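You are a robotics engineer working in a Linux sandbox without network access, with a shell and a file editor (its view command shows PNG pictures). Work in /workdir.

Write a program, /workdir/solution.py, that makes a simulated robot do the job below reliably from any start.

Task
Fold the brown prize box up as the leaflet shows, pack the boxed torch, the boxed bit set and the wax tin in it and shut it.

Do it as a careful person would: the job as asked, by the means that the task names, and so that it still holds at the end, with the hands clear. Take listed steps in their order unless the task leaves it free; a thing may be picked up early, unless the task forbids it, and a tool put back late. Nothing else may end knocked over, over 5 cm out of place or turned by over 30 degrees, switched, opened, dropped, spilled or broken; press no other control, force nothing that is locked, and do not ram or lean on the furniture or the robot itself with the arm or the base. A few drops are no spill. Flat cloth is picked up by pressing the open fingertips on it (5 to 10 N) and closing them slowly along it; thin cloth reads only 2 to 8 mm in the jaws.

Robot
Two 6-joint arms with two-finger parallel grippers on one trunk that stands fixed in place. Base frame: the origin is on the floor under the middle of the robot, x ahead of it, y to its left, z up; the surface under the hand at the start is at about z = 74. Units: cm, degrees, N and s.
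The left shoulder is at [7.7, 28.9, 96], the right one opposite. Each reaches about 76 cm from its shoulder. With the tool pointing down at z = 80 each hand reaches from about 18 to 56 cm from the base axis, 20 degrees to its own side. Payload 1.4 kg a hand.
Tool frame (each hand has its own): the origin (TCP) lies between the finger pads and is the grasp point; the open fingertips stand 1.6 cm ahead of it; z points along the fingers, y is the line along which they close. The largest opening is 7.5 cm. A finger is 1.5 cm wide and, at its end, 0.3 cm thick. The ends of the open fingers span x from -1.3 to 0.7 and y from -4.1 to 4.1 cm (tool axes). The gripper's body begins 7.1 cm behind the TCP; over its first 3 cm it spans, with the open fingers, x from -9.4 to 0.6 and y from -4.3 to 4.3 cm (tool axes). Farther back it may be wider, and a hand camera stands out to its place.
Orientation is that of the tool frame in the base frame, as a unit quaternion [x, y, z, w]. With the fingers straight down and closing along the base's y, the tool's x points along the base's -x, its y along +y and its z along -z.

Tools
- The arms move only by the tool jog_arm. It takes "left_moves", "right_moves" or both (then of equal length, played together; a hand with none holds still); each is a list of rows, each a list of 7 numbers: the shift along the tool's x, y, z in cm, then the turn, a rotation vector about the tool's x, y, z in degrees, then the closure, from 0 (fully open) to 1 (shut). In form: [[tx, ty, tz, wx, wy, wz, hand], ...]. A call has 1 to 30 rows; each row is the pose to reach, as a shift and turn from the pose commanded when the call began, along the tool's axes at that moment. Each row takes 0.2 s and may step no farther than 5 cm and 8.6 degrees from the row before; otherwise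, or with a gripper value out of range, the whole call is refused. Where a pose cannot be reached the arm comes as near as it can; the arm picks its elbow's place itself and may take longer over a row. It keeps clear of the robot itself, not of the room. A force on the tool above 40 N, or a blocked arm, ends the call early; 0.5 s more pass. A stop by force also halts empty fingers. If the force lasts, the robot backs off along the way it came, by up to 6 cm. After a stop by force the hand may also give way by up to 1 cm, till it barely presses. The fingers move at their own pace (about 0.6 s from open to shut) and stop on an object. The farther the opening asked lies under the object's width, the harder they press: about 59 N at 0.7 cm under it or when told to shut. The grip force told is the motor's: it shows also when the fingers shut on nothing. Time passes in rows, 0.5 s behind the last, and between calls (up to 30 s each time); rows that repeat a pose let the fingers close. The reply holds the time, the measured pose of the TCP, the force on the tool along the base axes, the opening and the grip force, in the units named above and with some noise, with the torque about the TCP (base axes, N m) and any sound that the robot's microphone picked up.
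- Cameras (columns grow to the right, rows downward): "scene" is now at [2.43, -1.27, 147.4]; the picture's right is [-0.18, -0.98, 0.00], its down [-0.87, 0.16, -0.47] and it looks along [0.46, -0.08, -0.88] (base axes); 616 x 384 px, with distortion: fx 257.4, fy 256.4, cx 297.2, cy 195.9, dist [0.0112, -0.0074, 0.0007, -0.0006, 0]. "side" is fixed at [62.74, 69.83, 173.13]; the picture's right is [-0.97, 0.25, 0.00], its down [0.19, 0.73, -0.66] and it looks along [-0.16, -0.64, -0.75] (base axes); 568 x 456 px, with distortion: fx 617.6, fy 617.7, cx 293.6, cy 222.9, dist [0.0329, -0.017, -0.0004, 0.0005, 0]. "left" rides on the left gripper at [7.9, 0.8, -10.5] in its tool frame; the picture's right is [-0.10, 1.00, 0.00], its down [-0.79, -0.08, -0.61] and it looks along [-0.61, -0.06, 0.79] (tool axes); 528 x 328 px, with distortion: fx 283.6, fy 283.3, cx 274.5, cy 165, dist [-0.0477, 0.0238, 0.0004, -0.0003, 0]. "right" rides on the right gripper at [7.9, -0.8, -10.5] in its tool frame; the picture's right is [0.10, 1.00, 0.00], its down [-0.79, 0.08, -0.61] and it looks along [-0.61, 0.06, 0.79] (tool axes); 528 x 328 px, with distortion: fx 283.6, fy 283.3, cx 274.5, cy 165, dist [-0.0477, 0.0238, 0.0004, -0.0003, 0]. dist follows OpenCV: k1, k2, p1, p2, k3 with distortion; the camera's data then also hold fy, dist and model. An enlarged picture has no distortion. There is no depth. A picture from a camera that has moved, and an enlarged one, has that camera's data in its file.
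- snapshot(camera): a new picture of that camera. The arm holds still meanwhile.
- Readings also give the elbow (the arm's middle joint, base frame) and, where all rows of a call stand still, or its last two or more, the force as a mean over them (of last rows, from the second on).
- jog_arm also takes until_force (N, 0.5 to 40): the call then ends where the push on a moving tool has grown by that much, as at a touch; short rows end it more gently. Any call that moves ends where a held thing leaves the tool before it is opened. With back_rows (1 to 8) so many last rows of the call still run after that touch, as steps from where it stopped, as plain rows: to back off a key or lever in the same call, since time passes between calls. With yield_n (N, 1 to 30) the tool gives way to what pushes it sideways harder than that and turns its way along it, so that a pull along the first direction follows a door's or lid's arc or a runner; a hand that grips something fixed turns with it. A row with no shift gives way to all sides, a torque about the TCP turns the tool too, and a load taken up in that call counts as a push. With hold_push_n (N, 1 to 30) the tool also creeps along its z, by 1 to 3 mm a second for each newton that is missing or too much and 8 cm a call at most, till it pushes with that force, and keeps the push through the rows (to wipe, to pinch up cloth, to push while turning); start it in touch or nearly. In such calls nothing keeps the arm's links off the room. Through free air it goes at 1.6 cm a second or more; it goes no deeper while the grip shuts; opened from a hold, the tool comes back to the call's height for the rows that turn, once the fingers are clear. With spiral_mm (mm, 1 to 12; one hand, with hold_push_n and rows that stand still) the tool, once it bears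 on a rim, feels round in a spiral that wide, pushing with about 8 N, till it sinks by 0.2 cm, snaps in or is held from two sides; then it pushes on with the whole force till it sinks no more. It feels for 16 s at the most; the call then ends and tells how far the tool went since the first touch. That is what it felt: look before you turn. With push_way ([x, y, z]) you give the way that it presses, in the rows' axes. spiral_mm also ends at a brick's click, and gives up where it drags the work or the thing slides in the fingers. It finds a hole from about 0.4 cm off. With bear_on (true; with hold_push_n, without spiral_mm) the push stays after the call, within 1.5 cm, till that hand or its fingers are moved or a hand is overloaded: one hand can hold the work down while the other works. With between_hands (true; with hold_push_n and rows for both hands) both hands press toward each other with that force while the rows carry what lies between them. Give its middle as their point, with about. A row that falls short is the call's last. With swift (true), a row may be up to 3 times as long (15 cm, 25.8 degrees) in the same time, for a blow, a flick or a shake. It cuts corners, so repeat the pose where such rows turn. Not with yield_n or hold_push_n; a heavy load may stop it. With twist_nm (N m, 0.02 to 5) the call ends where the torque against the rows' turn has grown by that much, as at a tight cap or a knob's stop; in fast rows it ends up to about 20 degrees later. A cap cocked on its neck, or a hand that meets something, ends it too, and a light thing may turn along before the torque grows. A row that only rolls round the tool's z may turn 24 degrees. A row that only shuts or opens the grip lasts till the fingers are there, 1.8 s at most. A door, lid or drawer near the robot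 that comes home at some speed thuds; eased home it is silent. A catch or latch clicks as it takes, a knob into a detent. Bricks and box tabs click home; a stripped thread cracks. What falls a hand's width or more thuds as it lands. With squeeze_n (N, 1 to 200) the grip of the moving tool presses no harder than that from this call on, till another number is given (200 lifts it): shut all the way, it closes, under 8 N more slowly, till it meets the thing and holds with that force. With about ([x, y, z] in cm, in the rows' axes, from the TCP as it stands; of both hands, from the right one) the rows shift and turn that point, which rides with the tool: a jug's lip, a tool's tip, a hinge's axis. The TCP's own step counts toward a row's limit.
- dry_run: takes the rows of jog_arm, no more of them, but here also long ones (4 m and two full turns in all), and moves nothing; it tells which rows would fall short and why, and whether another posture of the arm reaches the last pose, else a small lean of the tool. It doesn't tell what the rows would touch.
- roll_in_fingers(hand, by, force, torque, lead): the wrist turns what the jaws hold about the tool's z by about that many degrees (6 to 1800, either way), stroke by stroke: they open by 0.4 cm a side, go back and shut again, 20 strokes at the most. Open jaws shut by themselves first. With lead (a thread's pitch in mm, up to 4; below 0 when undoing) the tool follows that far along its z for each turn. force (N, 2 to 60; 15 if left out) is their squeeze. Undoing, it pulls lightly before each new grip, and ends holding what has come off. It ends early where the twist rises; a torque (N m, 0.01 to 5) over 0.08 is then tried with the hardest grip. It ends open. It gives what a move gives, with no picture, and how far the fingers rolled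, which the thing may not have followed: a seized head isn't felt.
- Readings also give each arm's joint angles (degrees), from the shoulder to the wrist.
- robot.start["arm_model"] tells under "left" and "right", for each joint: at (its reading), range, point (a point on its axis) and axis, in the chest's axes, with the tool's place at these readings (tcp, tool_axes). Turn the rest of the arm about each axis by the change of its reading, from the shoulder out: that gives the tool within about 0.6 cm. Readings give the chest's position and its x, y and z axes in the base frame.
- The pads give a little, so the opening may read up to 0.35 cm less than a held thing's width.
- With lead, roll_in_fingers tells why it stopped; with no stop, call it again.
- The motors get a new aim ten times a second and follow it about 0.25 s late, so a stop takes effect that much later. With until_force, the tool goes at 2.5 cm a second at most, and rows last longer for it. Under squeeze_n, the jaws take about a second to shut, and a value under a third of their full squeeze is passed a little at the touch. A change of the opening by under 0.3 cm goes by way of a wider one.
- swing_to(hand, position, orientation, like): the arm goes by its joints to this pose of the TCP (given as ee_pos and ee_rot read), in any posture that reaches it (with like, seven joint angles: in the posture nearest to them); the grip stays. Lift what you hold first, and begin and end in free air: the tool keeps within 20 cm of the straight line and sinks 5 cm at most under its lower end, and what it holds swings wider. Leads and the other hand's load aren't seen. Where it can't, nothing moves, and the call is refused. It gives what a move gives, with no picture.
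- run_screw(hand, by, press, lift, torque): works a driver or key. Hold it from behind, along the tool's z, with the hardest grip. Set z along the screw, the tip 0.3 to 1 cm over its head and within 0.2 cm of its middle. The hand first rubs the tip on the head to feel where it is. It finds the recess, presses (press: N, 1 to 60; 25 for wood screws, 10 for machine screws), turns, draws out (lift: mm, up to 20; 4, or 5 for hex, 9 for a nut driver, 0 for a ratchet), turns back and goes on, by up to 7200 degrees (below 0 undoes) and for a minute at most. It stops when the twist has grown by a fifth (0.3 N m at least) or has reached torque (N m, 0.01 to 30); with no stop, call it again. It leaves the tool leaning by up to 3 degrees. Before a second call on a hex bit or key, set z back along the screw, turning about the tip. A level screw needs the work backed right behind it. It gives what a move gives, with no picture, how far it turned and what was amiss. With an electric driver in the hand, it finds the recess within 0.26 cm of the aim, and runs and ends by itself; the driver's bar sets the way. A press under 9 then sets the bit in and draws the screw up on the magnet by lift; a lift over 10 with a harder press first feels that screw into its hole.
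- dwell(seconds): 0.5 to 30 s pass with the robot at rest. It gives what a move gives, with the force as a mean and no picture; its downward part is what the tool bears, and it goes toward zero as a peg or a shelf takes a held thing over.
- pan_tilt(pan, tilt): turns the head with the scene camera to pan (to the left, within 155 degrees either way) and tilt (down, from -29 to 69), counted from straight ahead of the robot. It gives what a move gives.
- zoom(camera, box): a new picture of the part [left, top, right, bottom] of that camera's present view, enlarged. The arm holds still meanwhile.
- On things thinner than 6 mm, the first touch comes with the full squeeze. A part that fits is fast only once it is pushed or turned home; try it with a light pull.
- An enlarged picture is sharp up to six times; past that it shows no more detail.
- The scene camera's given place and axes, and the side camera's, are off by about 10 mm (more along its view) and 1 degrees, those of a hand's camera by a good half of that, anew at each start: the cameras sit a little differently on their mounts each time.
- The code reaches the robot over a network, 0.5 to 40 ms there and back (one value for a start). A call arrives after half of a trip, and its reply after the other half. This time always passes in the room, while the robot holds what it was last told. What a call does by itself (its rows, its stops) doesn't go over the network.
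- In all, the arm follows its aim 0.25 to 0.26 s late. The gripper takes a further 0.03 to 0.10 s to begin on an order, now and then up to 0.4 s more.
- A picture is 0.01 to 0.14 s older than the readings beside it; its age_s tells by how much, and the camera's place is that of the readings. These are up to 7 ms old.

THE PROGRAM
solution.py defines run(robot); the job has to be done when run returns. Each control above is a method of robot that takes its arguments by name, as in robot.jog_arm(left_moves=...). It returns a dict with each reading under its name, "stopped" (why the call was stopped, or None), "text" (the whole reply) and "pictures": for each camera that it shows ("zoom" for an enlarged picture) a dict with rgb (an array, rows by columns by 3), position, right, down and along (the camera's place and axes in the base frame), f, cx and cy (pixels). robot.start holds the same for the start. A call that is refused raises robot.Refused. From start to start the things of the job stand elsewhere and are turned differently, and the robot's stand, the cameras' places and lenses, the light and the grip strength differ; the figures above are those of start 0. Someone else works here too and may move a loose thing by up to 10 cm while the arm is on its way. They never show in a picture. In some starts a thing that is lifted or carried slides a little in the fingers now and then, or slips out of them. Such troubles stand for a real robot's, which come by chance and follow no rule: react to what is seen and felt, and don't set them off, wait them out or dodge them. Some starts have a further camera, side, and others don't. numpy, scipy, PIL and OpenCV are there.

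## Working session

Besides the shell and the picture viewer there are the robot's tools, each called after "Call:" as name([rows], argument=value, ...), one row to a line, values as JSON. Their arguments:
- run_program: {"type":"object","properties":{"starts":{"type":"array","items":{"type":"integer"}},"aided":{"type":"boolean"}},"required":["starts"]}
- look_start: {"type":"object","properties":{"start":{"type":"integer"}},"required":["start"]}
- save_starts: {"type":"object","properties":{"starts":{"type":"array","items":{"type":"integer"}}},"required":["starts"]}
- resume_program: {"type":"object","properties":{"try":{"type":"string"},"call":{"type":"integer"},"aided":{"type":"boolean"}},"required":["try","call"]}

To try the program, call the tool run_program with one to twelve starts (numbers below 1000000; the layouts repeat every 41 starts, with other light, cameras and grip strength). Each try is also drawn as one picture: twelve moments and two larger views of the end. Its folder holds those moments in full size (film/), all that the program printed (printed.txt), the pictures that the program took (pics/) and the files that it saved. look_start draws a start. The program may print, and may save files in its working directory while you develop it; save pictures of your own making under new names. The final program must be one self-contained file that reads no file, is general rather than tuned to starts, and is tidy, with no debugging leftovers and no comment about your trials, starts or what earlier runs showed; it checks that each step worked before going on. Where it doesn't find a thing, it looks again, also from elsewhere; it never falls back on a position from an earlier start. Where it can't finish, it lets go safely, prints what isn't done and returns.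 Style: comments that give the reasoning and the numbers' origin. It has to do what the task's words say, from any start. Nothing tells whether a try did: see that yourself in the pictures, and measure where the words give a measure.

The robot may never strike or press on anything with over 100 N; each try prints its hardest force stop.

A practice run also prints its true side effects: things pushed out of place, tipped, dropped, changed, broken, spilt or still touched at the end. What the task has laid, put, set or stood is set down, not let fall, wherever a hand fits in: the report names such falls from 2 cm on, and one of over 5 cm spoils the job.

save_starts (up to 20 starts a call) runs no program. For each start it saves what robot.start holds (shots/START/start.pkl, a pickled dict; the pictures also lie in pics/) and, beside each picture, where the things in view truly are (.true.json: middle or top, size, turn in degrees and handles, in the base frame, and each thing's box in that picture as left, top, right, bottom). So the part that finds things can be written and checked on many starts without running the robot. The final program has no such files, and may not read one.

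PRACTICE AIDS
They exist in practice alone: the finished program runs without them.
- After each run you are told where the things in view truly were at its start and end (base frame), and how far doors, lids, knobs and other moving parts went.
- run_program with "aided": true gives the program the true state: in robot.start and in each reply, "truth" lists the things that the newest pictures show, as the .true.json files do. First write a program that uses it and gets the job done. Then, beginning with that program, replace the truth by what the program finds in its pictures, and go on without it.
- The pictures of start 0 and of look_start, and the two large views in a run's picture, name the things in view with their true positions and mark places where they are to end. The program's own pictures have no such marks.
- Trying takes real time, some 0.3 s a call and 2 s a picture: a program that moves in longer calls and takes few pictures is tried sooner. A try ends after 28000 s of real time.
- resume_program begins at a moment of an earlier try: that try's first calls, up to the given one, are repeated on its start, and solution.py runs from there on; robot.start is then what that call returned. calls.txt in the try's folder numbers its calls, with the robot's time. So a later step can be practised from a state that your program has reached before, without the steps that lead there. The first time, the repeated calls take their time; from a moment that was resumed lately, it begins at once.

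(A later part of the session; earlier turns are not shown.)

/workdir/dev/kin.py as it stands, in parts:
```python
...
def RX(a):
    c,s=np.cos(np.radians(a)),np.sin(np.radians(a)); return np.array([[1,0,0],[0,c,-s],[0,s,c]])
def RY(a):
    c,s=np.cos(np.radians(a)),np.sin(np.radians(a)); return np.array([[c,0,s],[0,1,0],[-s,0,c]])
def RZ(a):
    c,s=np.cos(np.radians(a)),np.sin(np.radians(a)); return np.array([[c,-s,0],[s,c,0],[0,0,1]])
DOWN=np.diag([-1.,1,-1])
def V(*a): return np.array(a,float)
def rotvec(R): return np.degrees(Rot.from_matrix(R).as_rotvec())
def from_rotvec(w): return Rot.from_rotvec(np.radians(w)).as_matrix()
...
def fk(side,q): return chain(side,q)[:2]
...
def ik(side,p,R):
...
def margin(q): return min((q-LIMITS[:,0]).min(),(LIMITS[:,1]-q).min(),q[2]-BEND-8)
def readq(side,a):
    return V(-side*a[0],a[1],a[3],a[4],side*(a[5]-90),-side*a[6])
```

View /workdir/tmp/a.png

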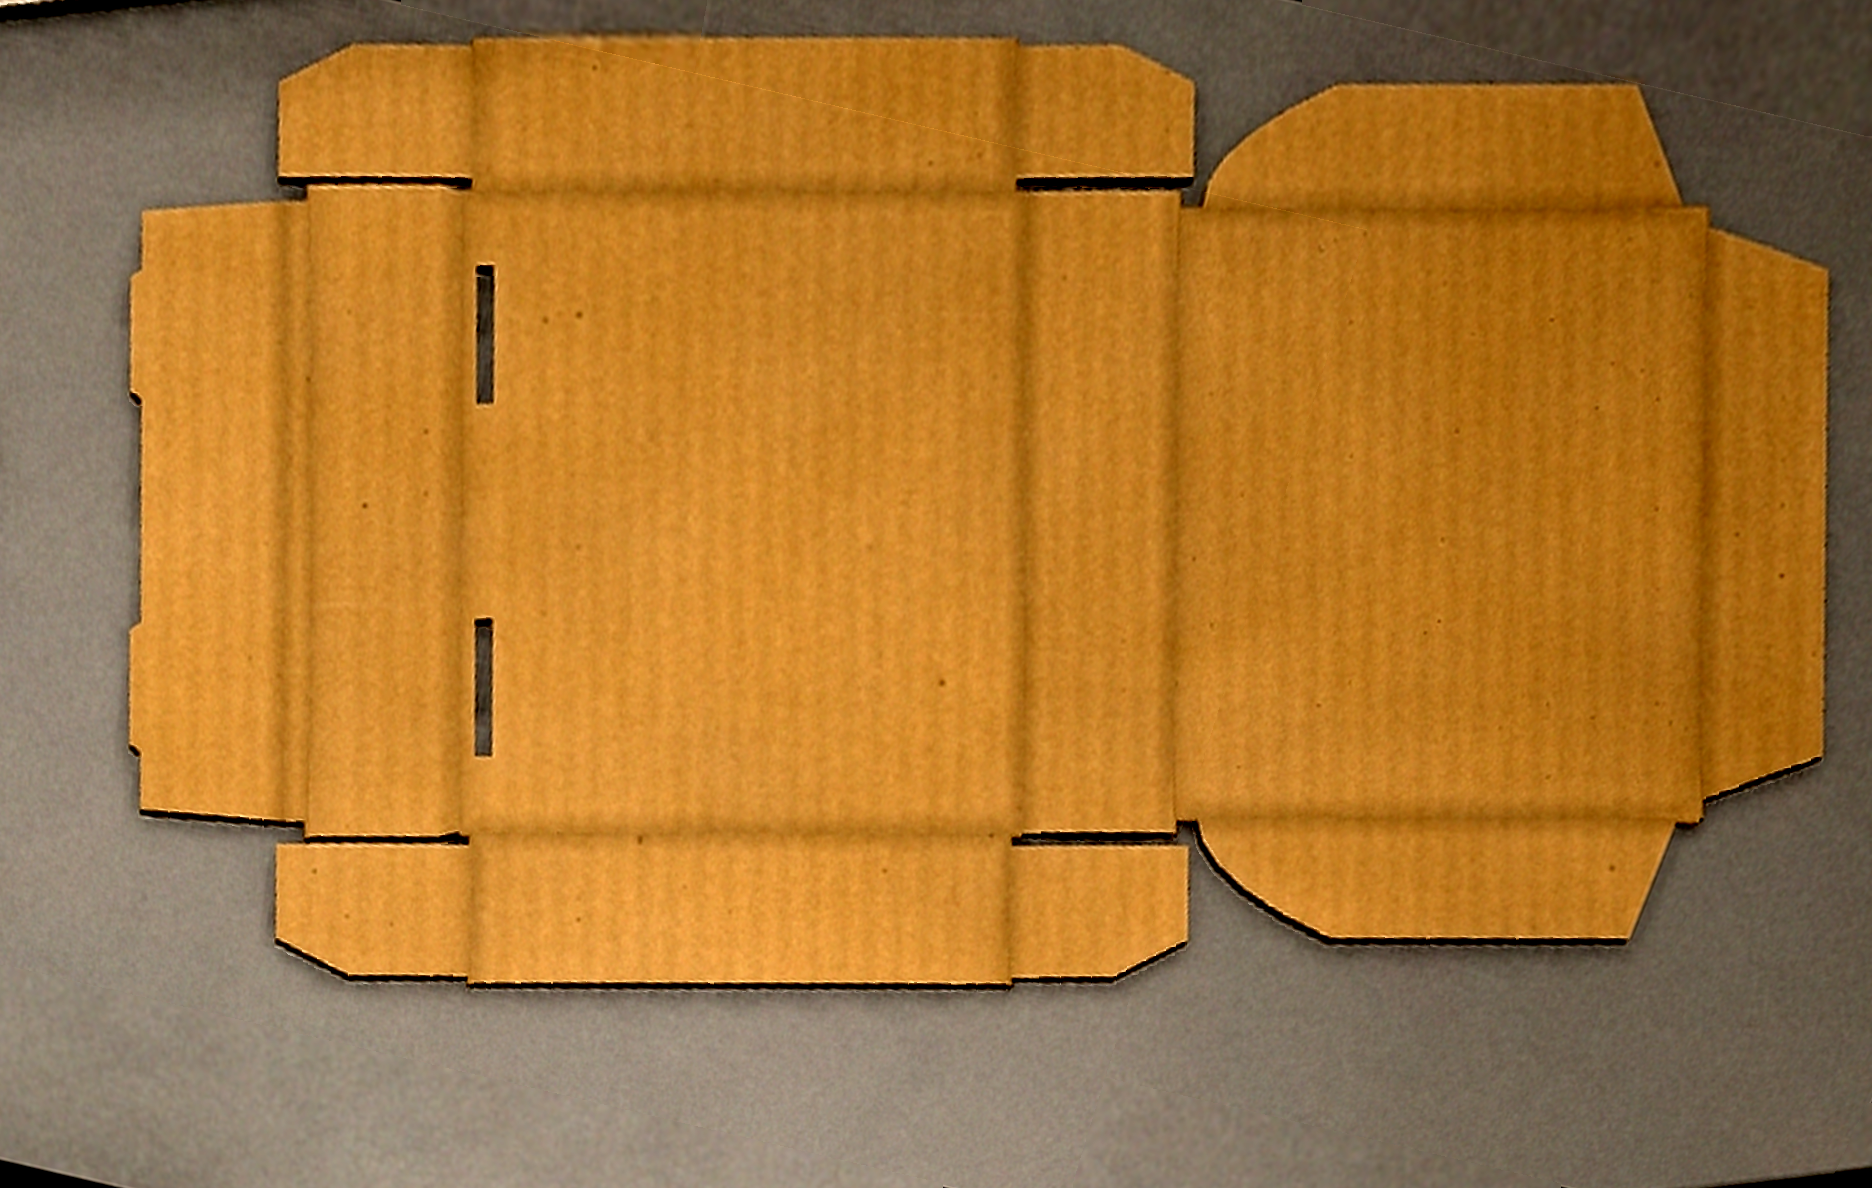

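```bash
cd /workdir && cat > dev/vis.py <<'EOF'
import cv2
from scipy.optimize import least_squares
HALF=[(3.0,16.16),(3.3,16.48),(6.3,16.48),(6.62,16.16),(7.97,16.16),(8.36,11.76),(8.8,11.76),(8.8,7.67),(9.02,7.33),(9.02,12.47),(11.57,12.47),(12.55,10.5),(12.55,7.33),(12.76,7.33),(12.76,-7.33),(12.55,-7.33),(12.55,-10.2),(11.57,-12.08),(9.02,-12.08),(9.02,-7.33),(8.66,-7.66),(8.66,-11.76),(8.26,-11.76),(8.26,-12.4),(9.35,-12.82),(10.17,-13.6),(10.9,-14.7),(11.5,-16.0),(11.5,-24.1),(8.26,-25.35),(8.26,-26.12),(7.7,-26.12),(6.52,-29.3)]
OUTLINE=np.array(HALF+[(-x,y) for x,y in HALF[::-1]])
SLOTS=[np.array([(a,6.68),(b,6.68),(b,7.18),(a,7.18)]) for a,b in ((2.95,6.68),(-6.68,-2.95))]
def edge_points(polys,step=0.5,skip=None):
    P=[];N=[];I=[];k=0
    for poly in polys:
        for a,b in zip(poly,np.roll(poly,-1,0)):
            k+=1
            L=np.linalg.norm(b-a)
            if L<1 or (skip and skip((a+b)/2)): continue
            t=(b-a)/L
            for s in np.linspace(0.3,L-0.3,max(2,int(L/step))):
                P.append([*(a+s*t),0]);N.append([-t[1],t[0],0]);I.append(k-1)
    return np.array(P),np.array(N),np.array(I)
EP,EN,EI=edge_points([OUTLINE]+SLOTS,skip=lambda m:8.5<abs(m[0])<9.1 and abs(m[1])<11)
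def axes(c):
    u,_,vt=np.linalg.svd(np.c_[c['right'],c['down'],c['along']]); return u@vt
def project(c,C,R,P):
    d=(P-C)@R; z=np.maximum(d[...,2],1e-3); x=d[...,0]/z;y=d[...,1]/z
    if c.get('dist') is not None:
        k1,k2,p1,p2,k3=c['dist']; r=np.minimum(x*x+y*y,2.5); g=1+r*(k1+r*(k2+r*k3))
        x,y=x*g+2*p1*x*y+p2*(r+2*x*x),y*g+p1*(r+2*y*y)+2*p2*x*y
    return np.stack([c['cx']+c['f']*x,c['cy']+c.get('fy',c['f'])*y],-1)
def rays(c,R,uv):
    K=np.array([[c['f'],0,c['cx']],[0,c.get('fy',c['f']),c['cy']],[0,0,1]])
    n=cv2.undistortPoints(np.array(uv,float).reshape(-1,1,2),K,np.array(c.get('dist',[0]*5),float))[:,0]
    return np.c_[n,np.ones(len(n))]@R.T
def sample(im,uv):
    uv=uv.astype(np.float32); return cv2.remap(im,uv[...,0],uv[...,1],cv2.INTER_LINEAR,borderMode=cv2.BORDER_REPLICATE)
def brownness(rgb,grey):
    f=cv2.GaussianBlur(rgb.astype(np.float32),(0,0),0.7)
    return f[...,0]-f[...,2]*np.float32(grey)
def grey_ratio(rgb):
    f=cv2.blur(rgb.astype(np.float32),(5,5))[::3,::3].reshape(-1,3); f=f[(f.min(1)>45)&(f.max(1)<250)]
    r=np.log(f[:,0]/f[:,2]); r=r[np.abs(r)<0.6]
    return np.exp(np.percentile(r,25))
def find_edges(B,uv,n,reach,mask=None):
    s=np.arange(-reach-3,reach+3.01,0.5)
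    pts=uv[:,None]+s[None,:,None]*n[:,None]
    prof=sample(B,pts)
    drop=prof[:,:-4]-prof[:,4:]; drop=drop[:,4:-4]
    inside=prof[:,1:-11]; outside=prof[:,11:-1]
    good=(inside>10)&(outside<0.45*inside)
    score=np.where(good,drop/(inside+10),0)
    j=np.clip(score.argmax(1),1,score.shape[1]-2); i=np.arange(len(uv))
    ok=score[i,j]>0.15
    for _ in range(3):
        j=np.clip(j+np.argmax(np.c_[drop[i,j-1],drop[i,j],drop[i,j+1]],1)-1,1,score.shape[1]-2)
    a,b,c=drop[i,j-1],drop[i,j],drop[i,j+1]
    off=s[6:-6][j]+0.5*np.clip(0.5*(a-c)/np.minimum(a-2*b+c,-1e-6),-1,1)
    q=uv+off[:,None]*n; H,W=B.shape
    ok&=(q[:,0]>4)&(q[:,0]<W-5)&(q[:,1]>4)&(q[:,1]<H-5)
    if mask is not None: ok&=sample(mask,q[:,None])[:,0]==0
    return q,ok
def fit_camera(c,C,R,P,N,mask=None,reaches=(30,20,12,6,3,3),sig=(1.5,4)):
    B=brownness(c['rgb'],grey_ratio(c['rgb'])); x=np.zeros(6)
    pose=lambda x:(C+x[:3],from_rotvec(x[3:])@R)
    for reach in reaches:
        uv=project(c,*pose(x),P); T=np.cross(N,[0,0,1.])
        t=project(c,*pose(x),P+0.05*T)-uv; n=np.c_[t[:,1],-t[:,0]]; n/=np.linalg.norm(n,axis=1)[:,None]+1e-9
        n*=np.sign(((project(c,*pose(x),P+0.05*N)-uv)*n).sum(1))[:,None]
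        q,ok=find_edges(B,np.clip(uv,-2000,2000),n,reach,mask)
        sc=max(0.5,reach/6)
        f=lambda x:np.r_[((project(c,*pose(x),P[ok])-q[ok])*n[ok]).sum(1)/sc,x[:3]/sig[0],x[3:]/sig[1]]
        x=least_squares(f,x,loss='cauchy').x
    res=f(x)[:-6]*sc
    return (*pose(x),dict(q=q,n=n,ok=ok,res=res))
def dark_mask(rgb):
    m=(cv2.blur(rgb,(5,5)).max(2)<32).astype(np.uint8)
    m=cv2.morphologyEx(m,cv2.MORPH_OPEN,np.ones((7,7)))
    return cv2.dilate(m,np.ones((11,11)))
EOF
cat > tmp/a3.py <<'EOF'
import pickle
exec(open('dev/kin.py').read());exec(open('dev/vis.py').read())
np.set_printoptions(precision=2,suppress=True,linewidth=170)
L=pickle.load(open('runs/004_start0/log.pkl','rb'))
Rb=RZ(-6.8);O=V(49.1,-15.5,74.3)
P=O+EP@Rb.T;N=EN@Rb.T
ims=[];out=[]
for k,l in enumerate(L):
    if l['kind']=='hand' or (l['kind']=='zoom' and k<8):
        c=list(l['r']['pictures'].values())[0]
        C,R,i=fit_camera(c,c['position'],axes(c),P,N,dark_mask(c['rgb']),reaches=(40,30,20,12,6,3,3))
        print(k,i['ok'].sum(),(abs(i['res'])<1).sum(),round(np.median(abs(i['res'])),2),C-c['position'],rotvec(R@axes(c).T),end=' ')
        if l['kind']=='hand':
            r=L[k-1]['r'];p=V(*r['right_ee_pos']);Rt=Rot.from_quat(r['right_ee_rot']).as_matrix()
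            dR=R@axes(c).T
            print('tcp',C+dR@(p-c['position'])-p,readq(-1,r['right_joint angles']).round(),end='')
        print()
        im=c['rgb'].copy()
        for u in project(c,C,R,P): cv2.circle(im,(int(np.clip(u[0],-9,999)),int(np.clip(u[1],-9,999))),1,(0,255,255),-1)
        ims.append(cv2.resize(im,(440,273)))
cv2.imwrite('tmp/a.png',np.vstack([np.hstack(ims[1+4*i:5+4*i]) for i in range(4)])[...,::-1])
EOF
time python3 tmp/a3.py
```

```text
4 286 279 0.24 [-0.01  0.01 -1.72] [0.2  0.35 0.14] 
5 138 128 0.27 [-0.4  -0.18 -2.38] [ 0.3  -0.1   0.22] 
6 155 151 0.14 [ 0.22 -0.07 -0.83] [0.39 0.77 0.26] 
18 148 146 0.16 [-0.38  0.7  -0.37] [ 0.5  -1.67 -2.1 ] tcp [-0.09  0.35 -0.02] [ 33.  24.  92.  44. -14.  13.]
20 93 89 0.14 [-1.11  1.09 -0.09] [-1.5  -1.96 -2.48] tcp [-0.63  0.48  0.11] [21. 64. 38. 70.  8.  9.]
22 134 123 0.2 [-0.95  0.66 -0.5 ] [-0.22 -2.51 -2.1 ] tcp [-0.39  0.34 -0.17] [ 36.  48.  62.  69. -18.  -6.]
24 159 159 0.18 [ 0.02  0.79 -0.23] [ 0.34 -1.95 -1.51] tcp [0.12 0.54 0.11] [ 30.  28.  90.  50. -20.  50.]
26 138 132 0.17 [-0.33  1.1  -0.15] [ 0.18 -4.31 -1.77] tcp [0.38 0.86 0.52] [24. 63. 28. 89. -8. 24.]
28 132 126 0.17 [-0.33  0.79 -0.31] [ 0.63 -1.71 -2.2 ] tcp [-0.13  0.37  0.08] [ 27.  25. 107.  19. -16.  12.]
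30 115 114 0.16 [-0.16  0.76 -0.17] [-0.5  -1.31 -1.86] tcp [0.09 0.37 0.04] [18. 30. 97. 39. 11. 30.]
32 139 135 0.16 [-0.23  1.01 -0.28] [-0.   -1.88 -2.42] tcp [-0.06  0.52  0.1 ] [ 20.  26.  96.  40. -16.  19.]
34 176 167 0.18 [0.11 0.35 0.07] [ 0.16 -1.89 -1.94] tcp [0.19 0.08 0.34] [ 27.  26. 114.  17.  -5.  87.]
36 122 115 0.15 [ 0.08  0.85 -0.1 ] [ 0.14 -2.19 -1.6 ] tcp [0.15 0.61 0.24] [ 20.  36.  88.  49. -21.  52.]
38 137 129 0.13 [ 0.35  0.73 -0.13] [ 0.57 -2.1  -1.88] tcp [0.31 0.41 0.22] [ 27.  23. 102.  40. -31.  48.]
40 172 161 0.22 [0.01 0.3  0.32] [ 0.95 -1.85 -1.53] tcp [0.02 0.11 0.57] [ 30.   6. 124.  20. -17.  76.]
42 121 120 0.11 [-0.33  0.91 -0.27] [ 0.2  -1.82 -2.07] tcp [-0.15  0.5   0.1 ] [ 22.  13. 111.  27.   2.  42.]
44 146 132 0.18 [-0.9   0.64 -0.19] [-0.25 -2.   -2.22] tcp [-0.39  0.29  0.07] [ 29.  32.  83.  55.  -9. -12.]
46 138 128 0.17 [-0.86  0.61 -0.18] [-0.24 -1.93 -2.13] tcp [-0.37  0.27  0.07] [ 29.  32.  83.  55.  -9. -12.]
48 137 125 0.2 [-0.93  0.65 -0.25] [-0.23 -2.08 -2.17] tcp [-0.41  0.3   0.03] [ 29.  32.  83.  55.  -9. -12.]
50 136 127 0.16 [-0.93  0.63 -0.24] [-0.22 -2.07 -2.16] tcp [-0.42  0.29  0.03] [ 29.  32.  83.  55.  -9. -12.]
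real	0m1.601s
user	0m1.458s
sys	0m0.145s
```

View /workdir/tmp/a.png

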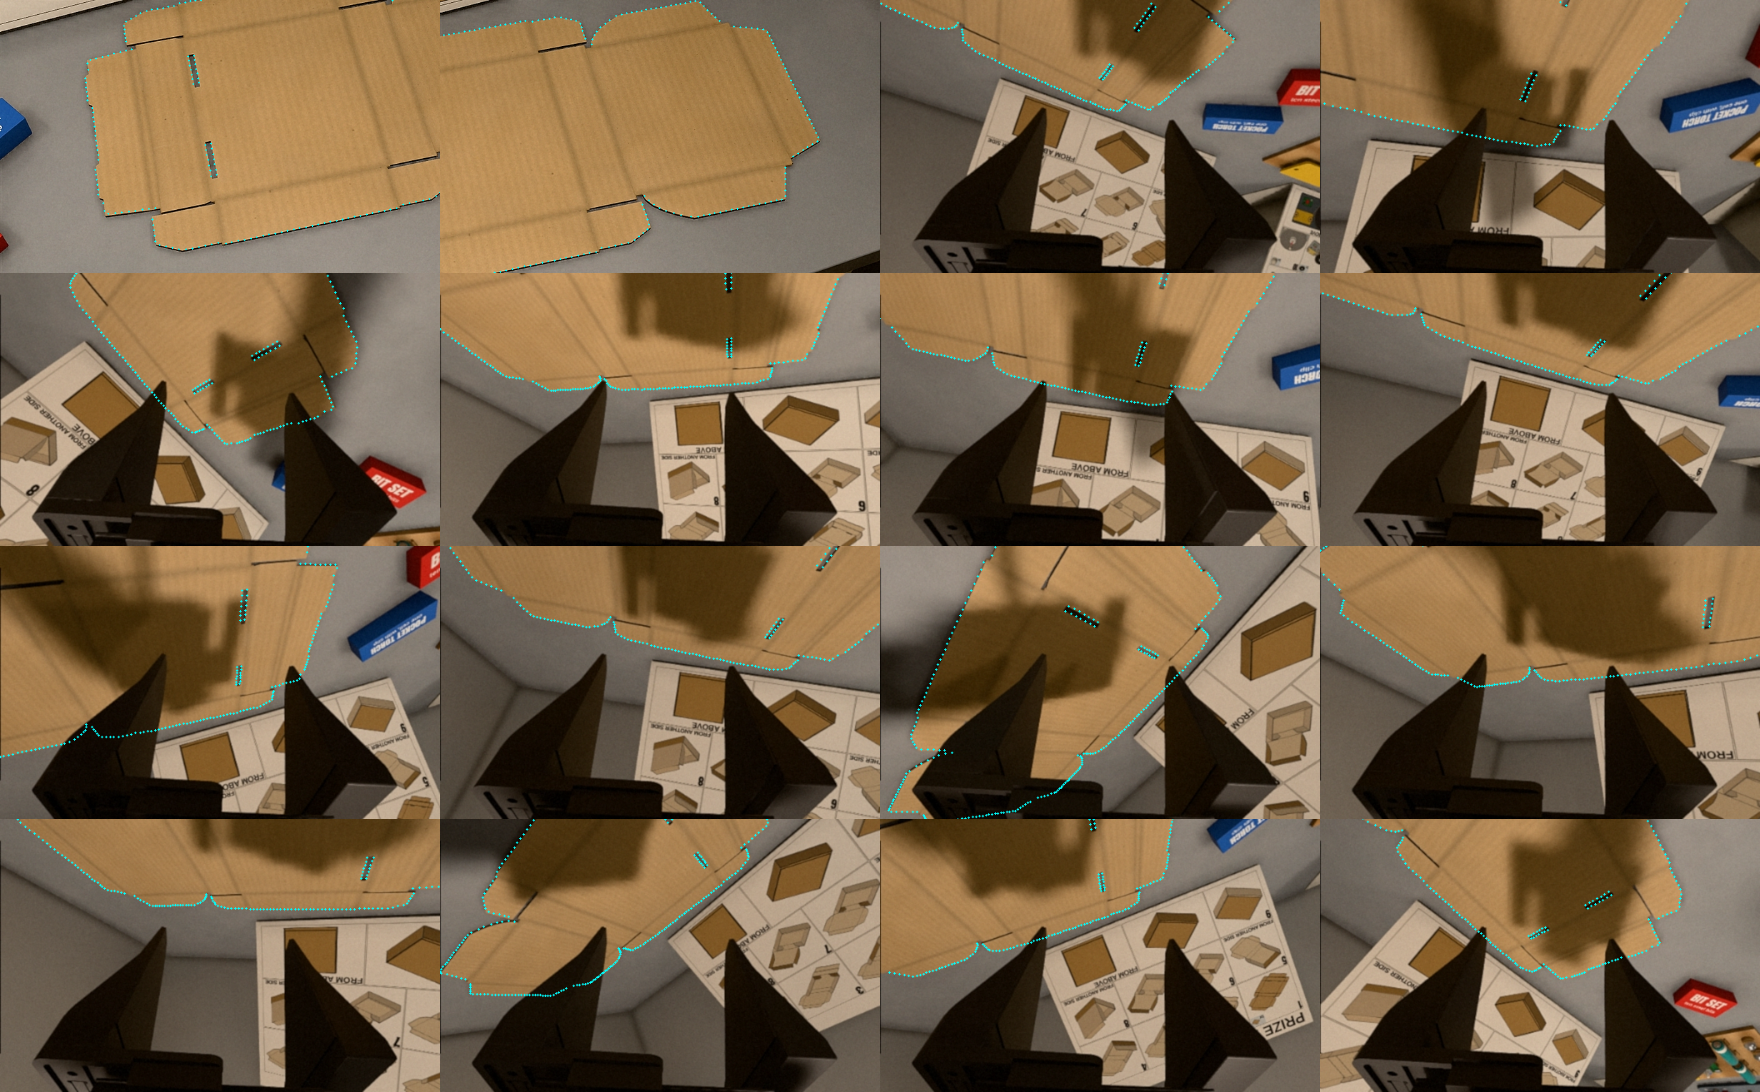

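```bash
cd /workdir && cat > dev/mot0.py <<'EOF'
import pickle
SIDE={'left':1,'right':-1}
class Rig:
    def __init__(s,robot):
        s.robot=robot; s.r=robot.start; s.log=[]
        s.cmd={h:s.read(h) for h in SIDE}; s.grip={h:1-s.r[h+'_opening']/7.5 for h in SIDE}
    def read(s,h): return V(*s.r[h+'_ee_pos']),Rot.from_quat(s.r[h+'_ee_rot']).as_matrix()
    def rec(s,kind,r,**k):
        s.log.append(dict(kind=kind,cmd=dict(s.cmd),r=r,**k)); return r
    def swing(s,h,p,R):
        s.r=s.robot.swing_to(hand=h,position=list(map(float,p)),orientation=Rot.from_matrix(R).as_quat().tolist())
        s.cmd[h]=(V(*p),R); s.rec('swing',s.r,h=h)
    def play(s,paths,**opt):
        n=max(map(len,paths.values()))
        paths={h:p+[p[-1]]*(n-len(p)) for h,p in paths.items()}
        for h,path in paths.items():
            for p,R,g in path:
                q=ik(SIDE[h],p,R); assert margin(q)>0,(h,p,q)
        for i in range(0,n,30):
            a={}
            for h,path in paths.items():
                p0,R0=s.cmd[h]
                a[h+'_moves']=[[*(R0.T@(p-p0)),*rotvec(R0.T@R),g] for p,R,g in path[i:i+30]]
            s.r=s.robot.jog_arm(**a,**opt)
            for h,path in paths.items():
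                e=path[i:i+30][-1]; s.cmd[h]=e[:2]; s.grip[h]=e[2]
            if s.r['stopped']:
                print('STOP',s.r['stopped'])
                for h in paths: s.cmd[h]=s.read(h)
            s.rec('go',s.r,h=list(paths)[0])
            for k in s.r:
                if 'sound' in k or 'hear' in k: print(k,s.r[k])
            if s.r['stopped']: break
    def line(s,h,p,R=None,g=None,v=3,w=8,frm=None):
        p0,R0,g0=frm or (*s.cmd[h],s.grip[h]); p=V(*p)
        R=R0 if R is None else R; g=g0 if g is None else g
        rv=rotvec(R@R0.T); n=int(max(np.linalg.norm(p-p0)/v,np.linalg.norm(rv)/w))+1
        return [(p0+(p-p0)*k/n,from_rotvec(rv*k/n)@R0,g0+(g-g0)*k/n) for k in range(1,n+1)]
    def jline(s,h,p,R,g=None):
        q0=ik(SIDE[h],*s.cmd[h]);q1=ik(SIDE[h],V(*p),R); g=s.grip[h] if g is None else g
        for n in range(1,200):
            P=[fk(SIDE[h],q0+(q1-q0)*k/n) for k in range(n+1)]
            if all(np.linalg.norm(a[0]-b[0])<4 and np.linalg.norm(rotvec(a[1]@b[1].T))<8 for a,b in zip(P,P[1:])): break
        return [(*x,g) for x in P[1:]]
    def go(s,h,*a,**k): s.play({h:s.line(h,*a,**k)})
    def snap(s,cam): return s.rec('snap',s.robot.snapshot(camera=cam),cam=cam)
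    def zoomat(s,cam,P,w,c=None):
        c=c or s.robot.start['pictures'][cam]; d=np.array(P)-c['position']; z=d@c['along']; w=w*c['f']/z
        u=c['cx']+c['f']*d@c['right']/z; v=c['cy']+c['f']*d@c['down']/z
        H,W=c['rgb'].shape[:2]
        return s.rec('zoom',s.robot.zoom(camera=cam,box=[u-w/2,v-w/2*H/W,u+w/2,v+w/2*H/W]),cam=cam)
def true_frame(truth):
    T={t['name']:t for t in truth}; b=T['brown prize box']
    return V(*b['centre'][:2],74.0),RZ(b['yaw']-180)
EOF
cat > dev/e2.py <<'EOF'
def run(robot):
    g=Rig(robot); O,Rb=true_frame(robot.start['truth']); g.rec('start',robot.start)
    park={'left':([25,32,100],DOWN),'right':([20,-45,102],DOWN)}
    for h in park: g.swing(h,*park[h])
    g.zoomat('scene',O+Rb@V(0,-6,0),62)
    print(robot.dry_run(left_moves=[[0,0,-80,0,0,0,0],[-100,0,0,0,0,0,0]])['text'])
    rng=np.random.default_rng(0)
    for h,sd in SIDE.items():
        g.swing(h,O+V(-5,0,18),RY(-10)@DOWN); n=0
        while n<36:
            R=RZ(-sd*30)@RX(rng.uniform(-40,40))@RY(rng.uniform(-40,25))@RZ(rng.uniform(-110,110))@DOWN
            p=O+Rb@(V(0,-3,14)+rng.uniform(-1,1,3)*V(11,20,5))
            if margin(ik(sd,p,R))<4: continue
            C=p+R@V(7.9,0,-10.5); a=R@V(-.35,0,.94)
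            if a[2]>-0.6: continue
            hit=Rb.T@(C+a*(74-C[2])/a[2]-O)
            if abs(hit[0])>9 or not -22<hit[1]<10: continue
            if max((Rb.T@(x-O))[0] for x in (C,p+R@V(-9,0,-8),p+R@V(-4,0,-20)))>13: continue
            path=g.jline(h,p,R,0)
            if min(x[0][2] for x in path)<80: continue
            g.play({h:path+[path[-1]]*2}); g.snap(h); n+=1
        p=O+Rb@V(-4,-3,4)
        g.play({h:g.jline(h,p+V(0,0,8),RZ(-sd*70)@DOWN,0)})
        for gr in (0,0.5,0.8,1):
            path=g.line(h,p,g=gr); g.play({h:path+[path[-1]]*2}); g.snap(h)
        g.go(h,p+V(0,0,12),g=0)
        g.swing(h,*park[h])
    pickle.dump(g.log,open('log.pkl','wb'))
EOF
cat dev/kin.py dev/mot0.py dev/e2.py > solution.py
```

```text
(no output)
```

Call:
run_program(starts=[16,2,5], aided=true)

```text
start 16: the program crashed; ended at 3 s after 5 calls; force stops 0; side effects: none; picture: runs/005_start16/film.png
truly, at the start (base frame, cm): brown prize box middle [40.1, -11.9, 74.1], turned -177.0 degrees; boxed torch middle [54.6, 19.0, 75.3], turned -179.0 degrees; brown prize box inside top [40.1, -12.1, 74.3], turned -177.0 degrees; boxed bit set middle [30.2, 15.0, 75.0], turned -155.0 degrees; wax tin middle [40.4, 21.6, 75.0], turned 174.0 degrees; brown prize box right side middle [29.4, -12.4, 74.1], turned to 0.0 degrees (shut 90.0, open 0.0); brown prize box right front ear middle [29.0, -2.5, 74.1], turned to -0.0 degrees (shut 90.0, open 0.0); brown prize box right back ear middle [29.8, -22.0, 74.1], turned to 0.0 degrees (shut 90.0, open 0.0); brown prize box front wall middle [39.7, -2.2, 74.1], turned to -0.0 degrees (shut 90.0, open 0.0); steel ball middle [37.3, 32.0, 75.9], turned -90.0 degrees; brown prize box wall top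 middle [39.5, 0.2, 74.1], turned to 0.0 degrees (shut 90.0, open 0.0); brown prize box inner wall middle [39.4, 2.5, 74.1], turned to 0.0 degrees (shut 90.0, open 0.0); steel ball middle [37.3, 36.0, 75.9], turned -90.0 degrees; brown prize box back wall middle [40.5, -21.6, 74.1], turned to -0.0 degrees (shut 90.0, open 0.0); teal cell middle [41.5, 33.8, 75.7], turned -90.0 degrees; thumb nut middle [30.2, 39.5, 74.6], turned -90.0 degrees
truly, at the end (base frame, cm): brown prize box middle [40.1, -11.9, 74.1], turned -177.0 degrees; boxed torch middle [54.6, 19.0, 75.3], turned -179.0 degrees; brown prize box inside top [40.1, -12.1, 74.3], turned -177.0 degrees; boxed bit set middle [30.2, 15.0, 75.0], turned -155.0 degrees; wax tin middle [40.4, 21.6, 75.0], turned 174.0 degrees; thumb nut middle [30.2, 39.5, 74.6], turned -90.0 degrees; steel ball middle [37.3, 32.0, 75.9], turned -90.0 degrees; steel ball middle [37.3, 36.0, 75.9], turned -90.0 degrees; steel ball middle [37.3, 40.0, 75.9], turned -90.0 degrees; thumb nut middle [30.2, 45.5, 74.6], turned -90.0 degrees; teal cell middle [41.5, 33.8, 75.7], turned -90.0 degrees; steel ball middle [37.3, 44.0, 75.9], turned -90.0 degrees; teal cell middle [41.5, 42.2, 75.7], turned -90.0 degrees; control board middle [46.4, 38.0, 76.8], turned -90.0 degrees; brown prize box right lid wing middle [31.2, -31.5, 74.1], turned to 0.0 degrees (shut 90.0, open 0.0); parts rest middle [45.5, 38.0, 74.8], turned -90.0 degrees
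truly, parts that move: brown prize box right side turns from 90 (shut) to 0 (open) degrees: 0 at the start, 0 to 0 on the way, 0 at the end; brown prize box right front ear turns from 90 (shut) to 0 (open) degrees: -0 at the start, -0 to -0 on the way, -0 at the end; brown prize box right back ear turns from 90 (shut) to 0 (open) degrees: 0 at the start, 0 to 0 on the way, 0 at the end; brown prize box front wall turns from 90 (shut) to 0 (open) degrees: -0 at the start, -0 to -0 on the way, -0 at the end; brown prize box wall top turns from 90 (shut) to 0 (open) degrees: 0 at the start, 0 to 0 on the way, 0 at the end; brown prize box inner wall turns from 90 (shut) to 0 (open) degrees: 0 at the start, 0 to 0 on the way, 0 at the end; brown prize box back wall turns from 90 (shut) to 0 (open) degrees: -0 at the start, -0 to -0 on the way, -0 at the end; brown prize box right lid wing turns from 90 (shut) to 0 (open) degrees: 0 at the start, 0 to 0 on the way, 0 at the end
left hand would fall short: row 1, 2 (row 1: joint 4 at its end (1 is at the shoulder); short by 76.8 cm and 0.0 degrees; no clear posture reaches the last pose from here)
Traceback (most recent call last):
  File "solution.py", line 105, in run
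    g.swing(h,O+V(-5,0,18),RY(-10)@DOWN); n=0
    ~~~~~~~^^^^^^^^^^^^^^^^^^^^^^^^^^^^^
  File "solution.py", line 53, in swing
    s.r=s.robot.swing_to(hand=h,position=list(map(float,p)),orientation=Rot.from_matrix(R).as_quat().tolist())
        ~~~~~~~~~~~~~~~~^^^^^^^^^^^^^^^^^^^^^^^^^^^^^^^^^^^^^^^^^^^^^^^^^^^^^^^^^^^^^^^^^^^^^^^^^^^^^^^^^^^^^^
Refused: it found no way there; nothing moved

start 2: the program crashed; ended at 114 s after 77 calls; force stops 0; side effects: none; picture: runs/005_start2/film.png
truly, at the start (base frame, cm): brown prize box middle [36.6, -7.3, 74.1], turned -177.0 degrees; boxed torch middle [52.9, 19.3, 75.3], turned 51.0 degrees; brown prize box inside top [36.6, -7.4, 74.3], turned -177.0 degrees; boxed bit set middle [33.6, 14.9, 75.0], turned 17.0 degrees; wax tin middle [23.4, 13.2, 75.0], turned -109.0 degrees; brown prize box right side middle [25.9, -7.8, 74.1], turned to 0.0 degrees (shut 90.0, open 0.0); brown prize box right front ear middle [25.4, 2.0, 74.1], turned to -0.0 degrees (shut 90.0, open 0.0); brown prize box front wall middle [36.1, 2.5, 74.1], turned to -0.0 degrees (shut 90.0, open 0.0); brown prize box wall top middle [36.0, 4.8, 74.1], turned to 0.0 degrees (shut 90.0, open 0.0); brown prize box right back ear middle [26.5, -17.5, 74.1], turned to 0.0 degrees (shut 90.0, open 0.0); steel ball middle [32.3, 32.0, 75.9], turned -90.0 degrees; brown prize box inner wall middle [35.9, 7.2, 74.1], turned to 0.0 degrees (shut 90.0, open 0.0); teal cell middle [36.5, 33.8, 75.7], turned -90.0 degrees; brown prize box back wall middle [37.2, -17.0, 74.1], turned to -0.0 degrees (shut 90.0, open 0.0); steel ball middle [32.3, 36.0, 75.9], turned -90.0 degrees; steel ball middle [32.3, 40.0, 75.9], turned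 -90.0 degrees
truly, at the end (base frame, cm): brown prize box middle [36.6, -7.3, 74.1], turned -177.0 degrees; boxed torch middle [52.9, 19.3, 75.3], turned 51.0 degrees; brown prize box inside top [36.6, -7.4, 74.3], turned -177.0 degrees; boxed bit set middle [34.1, 16.1, 75.0], turned 27.0 degrees; wax tin middle [23.4, 13.2, 75.0], turned -109.0 degrees; brown prize box left side middle [47.3, -6.7, 74.1], turned to 0.0 degrees (shut 90.0, open 0.0); brown prize box front wall middle [36.1, 2.5, 74.1], turned to -0.0 degrees (shut 90.0, open 0.0); brown prize box left front ear middle [46.8, 3.2, 74.1], turned to -0.0 degrees (shut 90.0, open 0.0); brown prize box wall top middle [36.0, 4.8, 74.1], turned to 0.0 degrees (shut 90.0, open 0.0); brown prize box inner wall middle [35.9, 7.2, 74.1], turned to 0.0 degrees (shut 90.0, open 0.0); brown prize box back wall middle [37.2, -17.0, 74.1], turned to -0.0 degrees (shut 90.0, open 0.0); brown prize box left back ear middle [47.8, -16.3, 74.1], turned to 0.0 degrees (shut 90.0, open 0.0); brown prize box right side middle [25.9, -7.8, 74.1], turned to 0.0 degrees (shut 90.0, open 0.0); brown prize box right front ear middle [25.4, 2.0, 74.1], turned to -0.0 degrees (shut 90.0, open 0.0); box leaflet middle [61.6, -12.3, 87.3], turned -90.0 degrees; brown prize box right back ear middle [26.5, -17.5, 74.1], turned to 0.0 degrees (shut 90.0, open 0.0)
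truly, parts that move: brown prize box right side turns from 90 (shut) to 0 (open) degrees: 0 at the start, 0 to 0 on the way, 0 at the end; brown prize box right front ear turns from 90 (shut) to 0 (open) degrees: -0 at the start, -0 to -0 on the way, -0 at the end; brown prize box front wall turns from 90 (shut) to 0 (open) degrees: -0 at the start, -0 to -0 on the way, -0 at the end; brown prize box wall top turns from 90 (shut) to 0 (open) degrees: 0 at the start, 0 to 0 on the way, 0 at the end; brown prize box right back ear turns from 90 (shut) to 0 (open) degrees: 0 at the start, 0 to 0 on the way, 0 at the end; brown prize box inner wall turns from 90 (shut) to 0 (open) degrees: 0 at the start, 0 to 0 on the way, 0 at the end; brown prize box back wall turns from 90 (shut) to 0 (open) degrees: -0 at the start, -0 to -0 on the way, -0 at the end; brown prize box left side turns from 90 (shut) to 0 (open) degrees: 0 at the start, 0 to 0 on the way, 0 at the end
left hand would fall short: row 1, 2 (row 1: joint 4 at its end (1 is at the shoulder); short by 76.9 cm and 0.0 degrees; no clear posture reaches the last pose from here)
Traceback (most recent call last):
  File "solution.py", line 119, in run
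    g.play({h:g.jline(h,p+V(0,0,8),RZ(-sd*70)@DOWN,0)})
    ~~~~~~^^^^^^^^^^^^^^^^^^^^^^^^^^^^^^^^^^^^^^^^^^^^^
  File "solution.py", line 60, in play
    q=ik(SIDE[h],p,R); assert margin(q)>0,(h,p,q)
                              ^^^^^^^^^^^
AssertionError: ('left', array([32.18818449, -9.59828887, 85.70373994]), array([-5.76567208e+01,  7.45715952e+01,  1.37607863e+01,  9.16676185e+01,
        1.03948505e-15,  1.23432792e+01]))

start 5: the program crashed; ended at 3 s after 5 calls; force stops 0; side effects: none; picture: runs/005_start5/film.png
truly, at the start (base frame, cm): brown prize box middle [44.5, -18.5, 74.1], turned 177.0 degrees; boxed torch middle [57.9, 14.8, 75.3], turned -135.0 degrees; brown prize box inside top [44.5, -18.6, 74.3], turned 177.0 degrees; boxed bit set middle [42.7, 14.7, 75.0], turned 172.0 degrees; wax tin middle [44.6, 4.7, 75.0], turned 171.0 degrees; brown prize box right side middle [33.8, -17.9, 74.1], turned to 0.0 degrees (shut 90.0, open 0.0); brown prize box right front ear middle [34.3, -8.1, 74.1], turned to -0.0 degrees (shut 90.0, open 0.0); brown prize box right back ear middle [33.3, -27.6, 74.1], turned to 0.0 degrees (shut 90.0, open 0.0); brown prize box front wall middle [45.0, -8.7, 74.1], turned to -0.0 degrees (shut 90.0, open 0.0); brown prize box wall top middle [45.1, -6.4, 74.1], turned to 0.0 degrees (shut 90.0, open 0.0); brown prize box inner wall middle [45.2, -4.0, 74.1], turned to 0.0 degrees (shut 90.0, open 0.0); brown prize box back wall middle [44.0, -28.2, 74.1], turned to -0.0 degrees (shut 90.0, open 0.0); steel ball middle [47.3, 27.0, 75.9], turned -90.0 degrees; brown prize box right lid wing middle [33.8, -37.2, 74.1], turned to 0.0 degrees (shut 90.0, open 0.0); brown prize box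 left side middle [55.2, -19.0, 74.1], turned to 0.0 degrees (shut 90.0, open 0.0); brown prize box left front ear middle [55.6, -9.1, 74.1], turned to -0.0 degrees (shut 90.0, open 0.0)
truly, at the end (base frame, cm): brown prize box middle [44.5, -18.5, 74.1], turned 177.0 degrees; boxed torch middle [57.9, 14.8, 75.3], turned -135.0 degrees; brown prize box inside top [44.5, -18.6, 74.3], turned 177.0 degrees; boxed bit set middle [42.7, 14.7, 75.0], turned 172.0 degrees; wax tin middle [44.6, 4.7, 75.0], turned 171.0 degrees; thumb nut middle [40.2, 34.5, 74.6], turned -90.0 degrees; thumb nut middle [40.2, 40.5, 74.6], turned -90.0 degrees; brown prize box right lid wing middle [33.8, -37.2, 74.1], turned to 0.0 degrees (shut 90.0, open 0.0); steel ball middle [47.3, 31.0, 75.9], turned -90.0 degrees; steel ball middle [47.3, 35.0, 75.9], turned -90.0 degrees; steel ball middle [47.3, 27.0, 75.9], turned -90.0 degrees; steel ball middle [47.3, 39.0, 75.9], turned -90.0 degrees; brown prize box right back ear middle [33.3, -27.6, 74.1], turned to 0.0 degrees (shut 90.0, open 0.0); brown prize box lid flap middle [43.1, -46.1, 74.1], turned to 0.0 degrees (shut 90.0, open 0.0); teal cell middle [51.5, 28.8, 75.7], turned -90.0 degrees; brown prize box lid middle [43.6, -37.4, 74.1], turned to 0.0 degrees (shut 90.0, open 0.0)
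truly, parts that move: brown prize box right side turns from 90 (shut) to 0 (open) degrees: 0 at the start, 0 to 0 on the way, 0 at the end; brown prize box right front ear turns from 90 (shut) to 0 (open) degrees: -0 at the start, -0 to -0 on the way, -0 at the end; brown prize box right back ear turns from 90 (shut) to 0 (open) degrees: 0 at the start, 0 to 0 on the way, 0 at the end; brown prize box front wall turns from 90 (shut) to 0 (open) degrees: -0 at the start, -0 to -0 on the way, -0 at the end; brown prize box wall top turns from 90 (shut) to 0 (open) degrees: 0 at the start, 0 to 0 on the way, 0 at the end; brown prize box inner wall turns from 90 (shut) to 0 (open) degrees: 0 at the start, 0 to 0 on the way, 0 at the end; brown prize box back wall turns from 90 (shut) to 0 (open) degrees: -0 at the start, -0 to -0 on the way, -0 at the end; brown prize box right lid wing turns from 90 (shut) to 0 (open) degrees: 0 at the start, 0 to 0 on the way, 0 at the end
left hand would fall short: row 1, 2 (row 1: joint 4 at its end (1 is at the shoulder); short by 76.8 cm and 0.0 degrees; no clear posture reaches the last pose from here)
Traceback (most recent call last):
  File "solution.py", line 105, in run
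    g.swing(h,O+V(-5,0,18),RY(-10)@DOWN); n=0
    ~~~~~~~^^^^^^^^^^^^^^^^^^^^^^^^^^^^^
  File "solution.py", line 53, in swing
    s.r=s.robot.swing_to(hand=h,position=list(map(float,p)),orientation=Rot.from_matrix(R).as_quat().tolist())
        ~~~~~~~~~~~~~~~~^^^^^^^^^^^^^^^^^^^^^^^^^^^^^^^^^^^^^^^^^^^^^^^^^^^^^^^^^^^^^^^^^^^^^^^^^^^^^^^^^^^^^^
Refused: it found no way there; nothing moved
```

```bash
cd /workdir; ls runs; df -h . | tail -1
```

```text
002_start0
003_start0
004_start0
005_start16
005_start2
005_start5
/dev/vda        252G  1.5G   80G   2% /
```

```bash
cd /workdir && cat > dev/mock0.py <<'EOF'
import sys,pickle,json,glob,runpy,numpy as np,os
sys.path.insert(0,'/workdir/dev')
from kin import *
class Mock:
    class Refused(Exception): pass
    def __init__(s,n):
        s.start=pickle.load(open(f'/workdir/shots/{n}/start.pkl','rb')); T={}
        for f in glob.glob(f'/workdir/shots/{n}/pics/*.true.json'):
            for t in json.load(open(f))['things']: T[t['name']]=t
        s.start['truth']=list(T.values()); s.r=dict(s.start); s.mock=True; s.t=0;s.n=0
    def reply(s,**k): s.n+=1; return dict(s.r,time=s.t,**k)
    def put(s,h,p,R):
        q=ik(1 if h=='left' else -1,p,R); assert margin(q)>0,(h,p,q)
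        s.r[h+'_ee_pos']=list(p); s.r[h+'_ee_rot']=list(Rot.from_matrix(R).as_quat())
    def swing_to(s,hand,position,orientation,**k): s.put(hand,V(*position),Rot.from_quat(orientation).as_matrix()); s.t+=2; return s.reply()
    def jog_arm(s,**k):
        for h in('left','right'):
            rows=k.get(h+'_moves')
            if rows:
                p=V(*s.r[h+'_ee_pos']);R=Rot.from_quat(s.r[h+'_ee_rot']).as_matrix(); last=np.zeros(7); n=len(rows)
                for r in np.array(rows):
                    assert np.linalg.norm(r[:3]-last[:3])<=5 and np.linalg.norm(rotvec(from_rotvec(r[3:6]).T@from_rotvec(last[3:6])))<=8.6,(r,last)
                    s.put(h,p+R@r[:3],R@from_rotvec(r[3:6])); last=r
                s.r[h+'_opening']=7.5*(1-r[6])
        s.t+=0.5+0.2*n
        return s.reply()
    def zoom(s,camera,box): return s.reply(pictures={'zoom':s.start['pictures'][camera]})
    def __getattr__(s,n): return lambda **k:s.reply()
m=Mock(sys.argv[1]); os.chdir('/workdir/tmp'); runpy.run_path('/workdir/solution.py')['run'](m); print('mock ok',m.t,m.n)
EOF
cat >> dev/mot0.py <<'EOF'
def angles(r):
    return ' '.join(f"{t['name'][16:].replace('right ','R').replace('left ','L').replace(' ','')}={t['now']:.0f}" for t in r.get('truth',[]) if 'now' in t and abs(t['now'])>0.5)+' box '+' '.join(f"{t['centre']} {t['yaw']} {t['tilt']}" for t in r.get('truth',[]) if t['name']=='brown prize box')
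def tool(yaw,lean=0,toward=0):
    """camera side of the tool faces `yaw`; its body leans by `lean` toward the direction `toward`"""
    return RZ(toward)@RY(lean)@RZ(yaw+180-toward)@DOWN
EOF
cat > dev/e3.py <<'EOF'
def run(robot):
    g=Rig(robot); O,Rb=true_frame(robot.start['truth']); off={h:np.zeros(3) for h in SIDE}; dR={h:np.eye(3) for h in SIDE}
    mock='mock' in vars(robot)
    def W(h,p,R):
        R=dR[h].T@Rb@R; return O+Rb@V(*p)-off[h]-R@V(0,0,1.6),R
    def tip(h):
        p,R=g.read(h); return (Rb.T@(p+R@V(0,0,1.6)+off[h]-O)).round(2)
    def cal(h):
        c=g.snap(h)['pictures'][h]
        if mock: return
        C,R,i=fit_camera(c,c['position'],axes(c),O+V(0,0,.3)+EP@Rb.T,EN@Rb.T,dark_mask(c['rgb']),reaches=(40,30,20,12,6,3,3))
        p,Rt=g.read(h); p=p+Rt@V(0,0,1.6); dR[h]=R@axes(c).T; off[h]=C+dR[h]@(p-c['position'])-p
        print(h,i['ok'].sum(),np.median(abs(i['res'])).round(2),off[h].round(2),rotvec(dR[h]).round(1))
    def through(h,pts,R,v=1):
        path=[];last=None
        for p in pts:
            path+=g.line(h,*W(h,p,R),v=v,frm=last); last=path[-1]
        g.play({h:path})
    def look(t,cam='scene'):
        r=g.zoomat(cam,O+Rb@V(-6,0,2),36); print(t,round(g.r['time']),'L',tip('left'),'R',tip('right'),g.r['right_force'],angles(r))
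    RL=tool(180,35,70); RR=tool(-90,12,180)
    g.play({'left':g.jline('left',*W('left',(-2,4,7),RL),1),'right':g.jline('right',*W('right',(-12,-3,7),RR),1)})
    cal('left');cal('right')
    through('left',[(-2,4,1.5),(-2,4,-0.6)],RL)
    through('right',[(-14,-3,2),(-14,-3,-0.4)],RR); look('down')
    through('right',[(-12.4,-3,-0.3)],RR,0.4); look('in')
    arc=lambda a,r=3.8:(-8.66-r*np.cos(np.radians(a)),-3,min(2,-0.2+4.1*np.sin(np.radians(a))))
    through('right',[arc(a) for a in range(5,31,5)],RR); look('30')
    through('right',[arc(a) for a in range(35,61,5)],RR); look('60')
    through('right',[(-13.5,-3,2)],RR); look('free')
    for x in (-9.3,-8,-7,-5.5):
        through('right',[(x,-3,2)],RR); look('push')
        through('right',[(-13.5,-3,2)],RR); look('free')
    for t in (3,10,30):
        g.r=robot.dwell(seconds=t); look('wait')
EOF
cat dev/kin.py dev/vis.py dev/mot0.py dev/e3.py > solution.py; python3 dev/mock0.py 2 | tail -1
```

```text
mock ok 27.9 36
```

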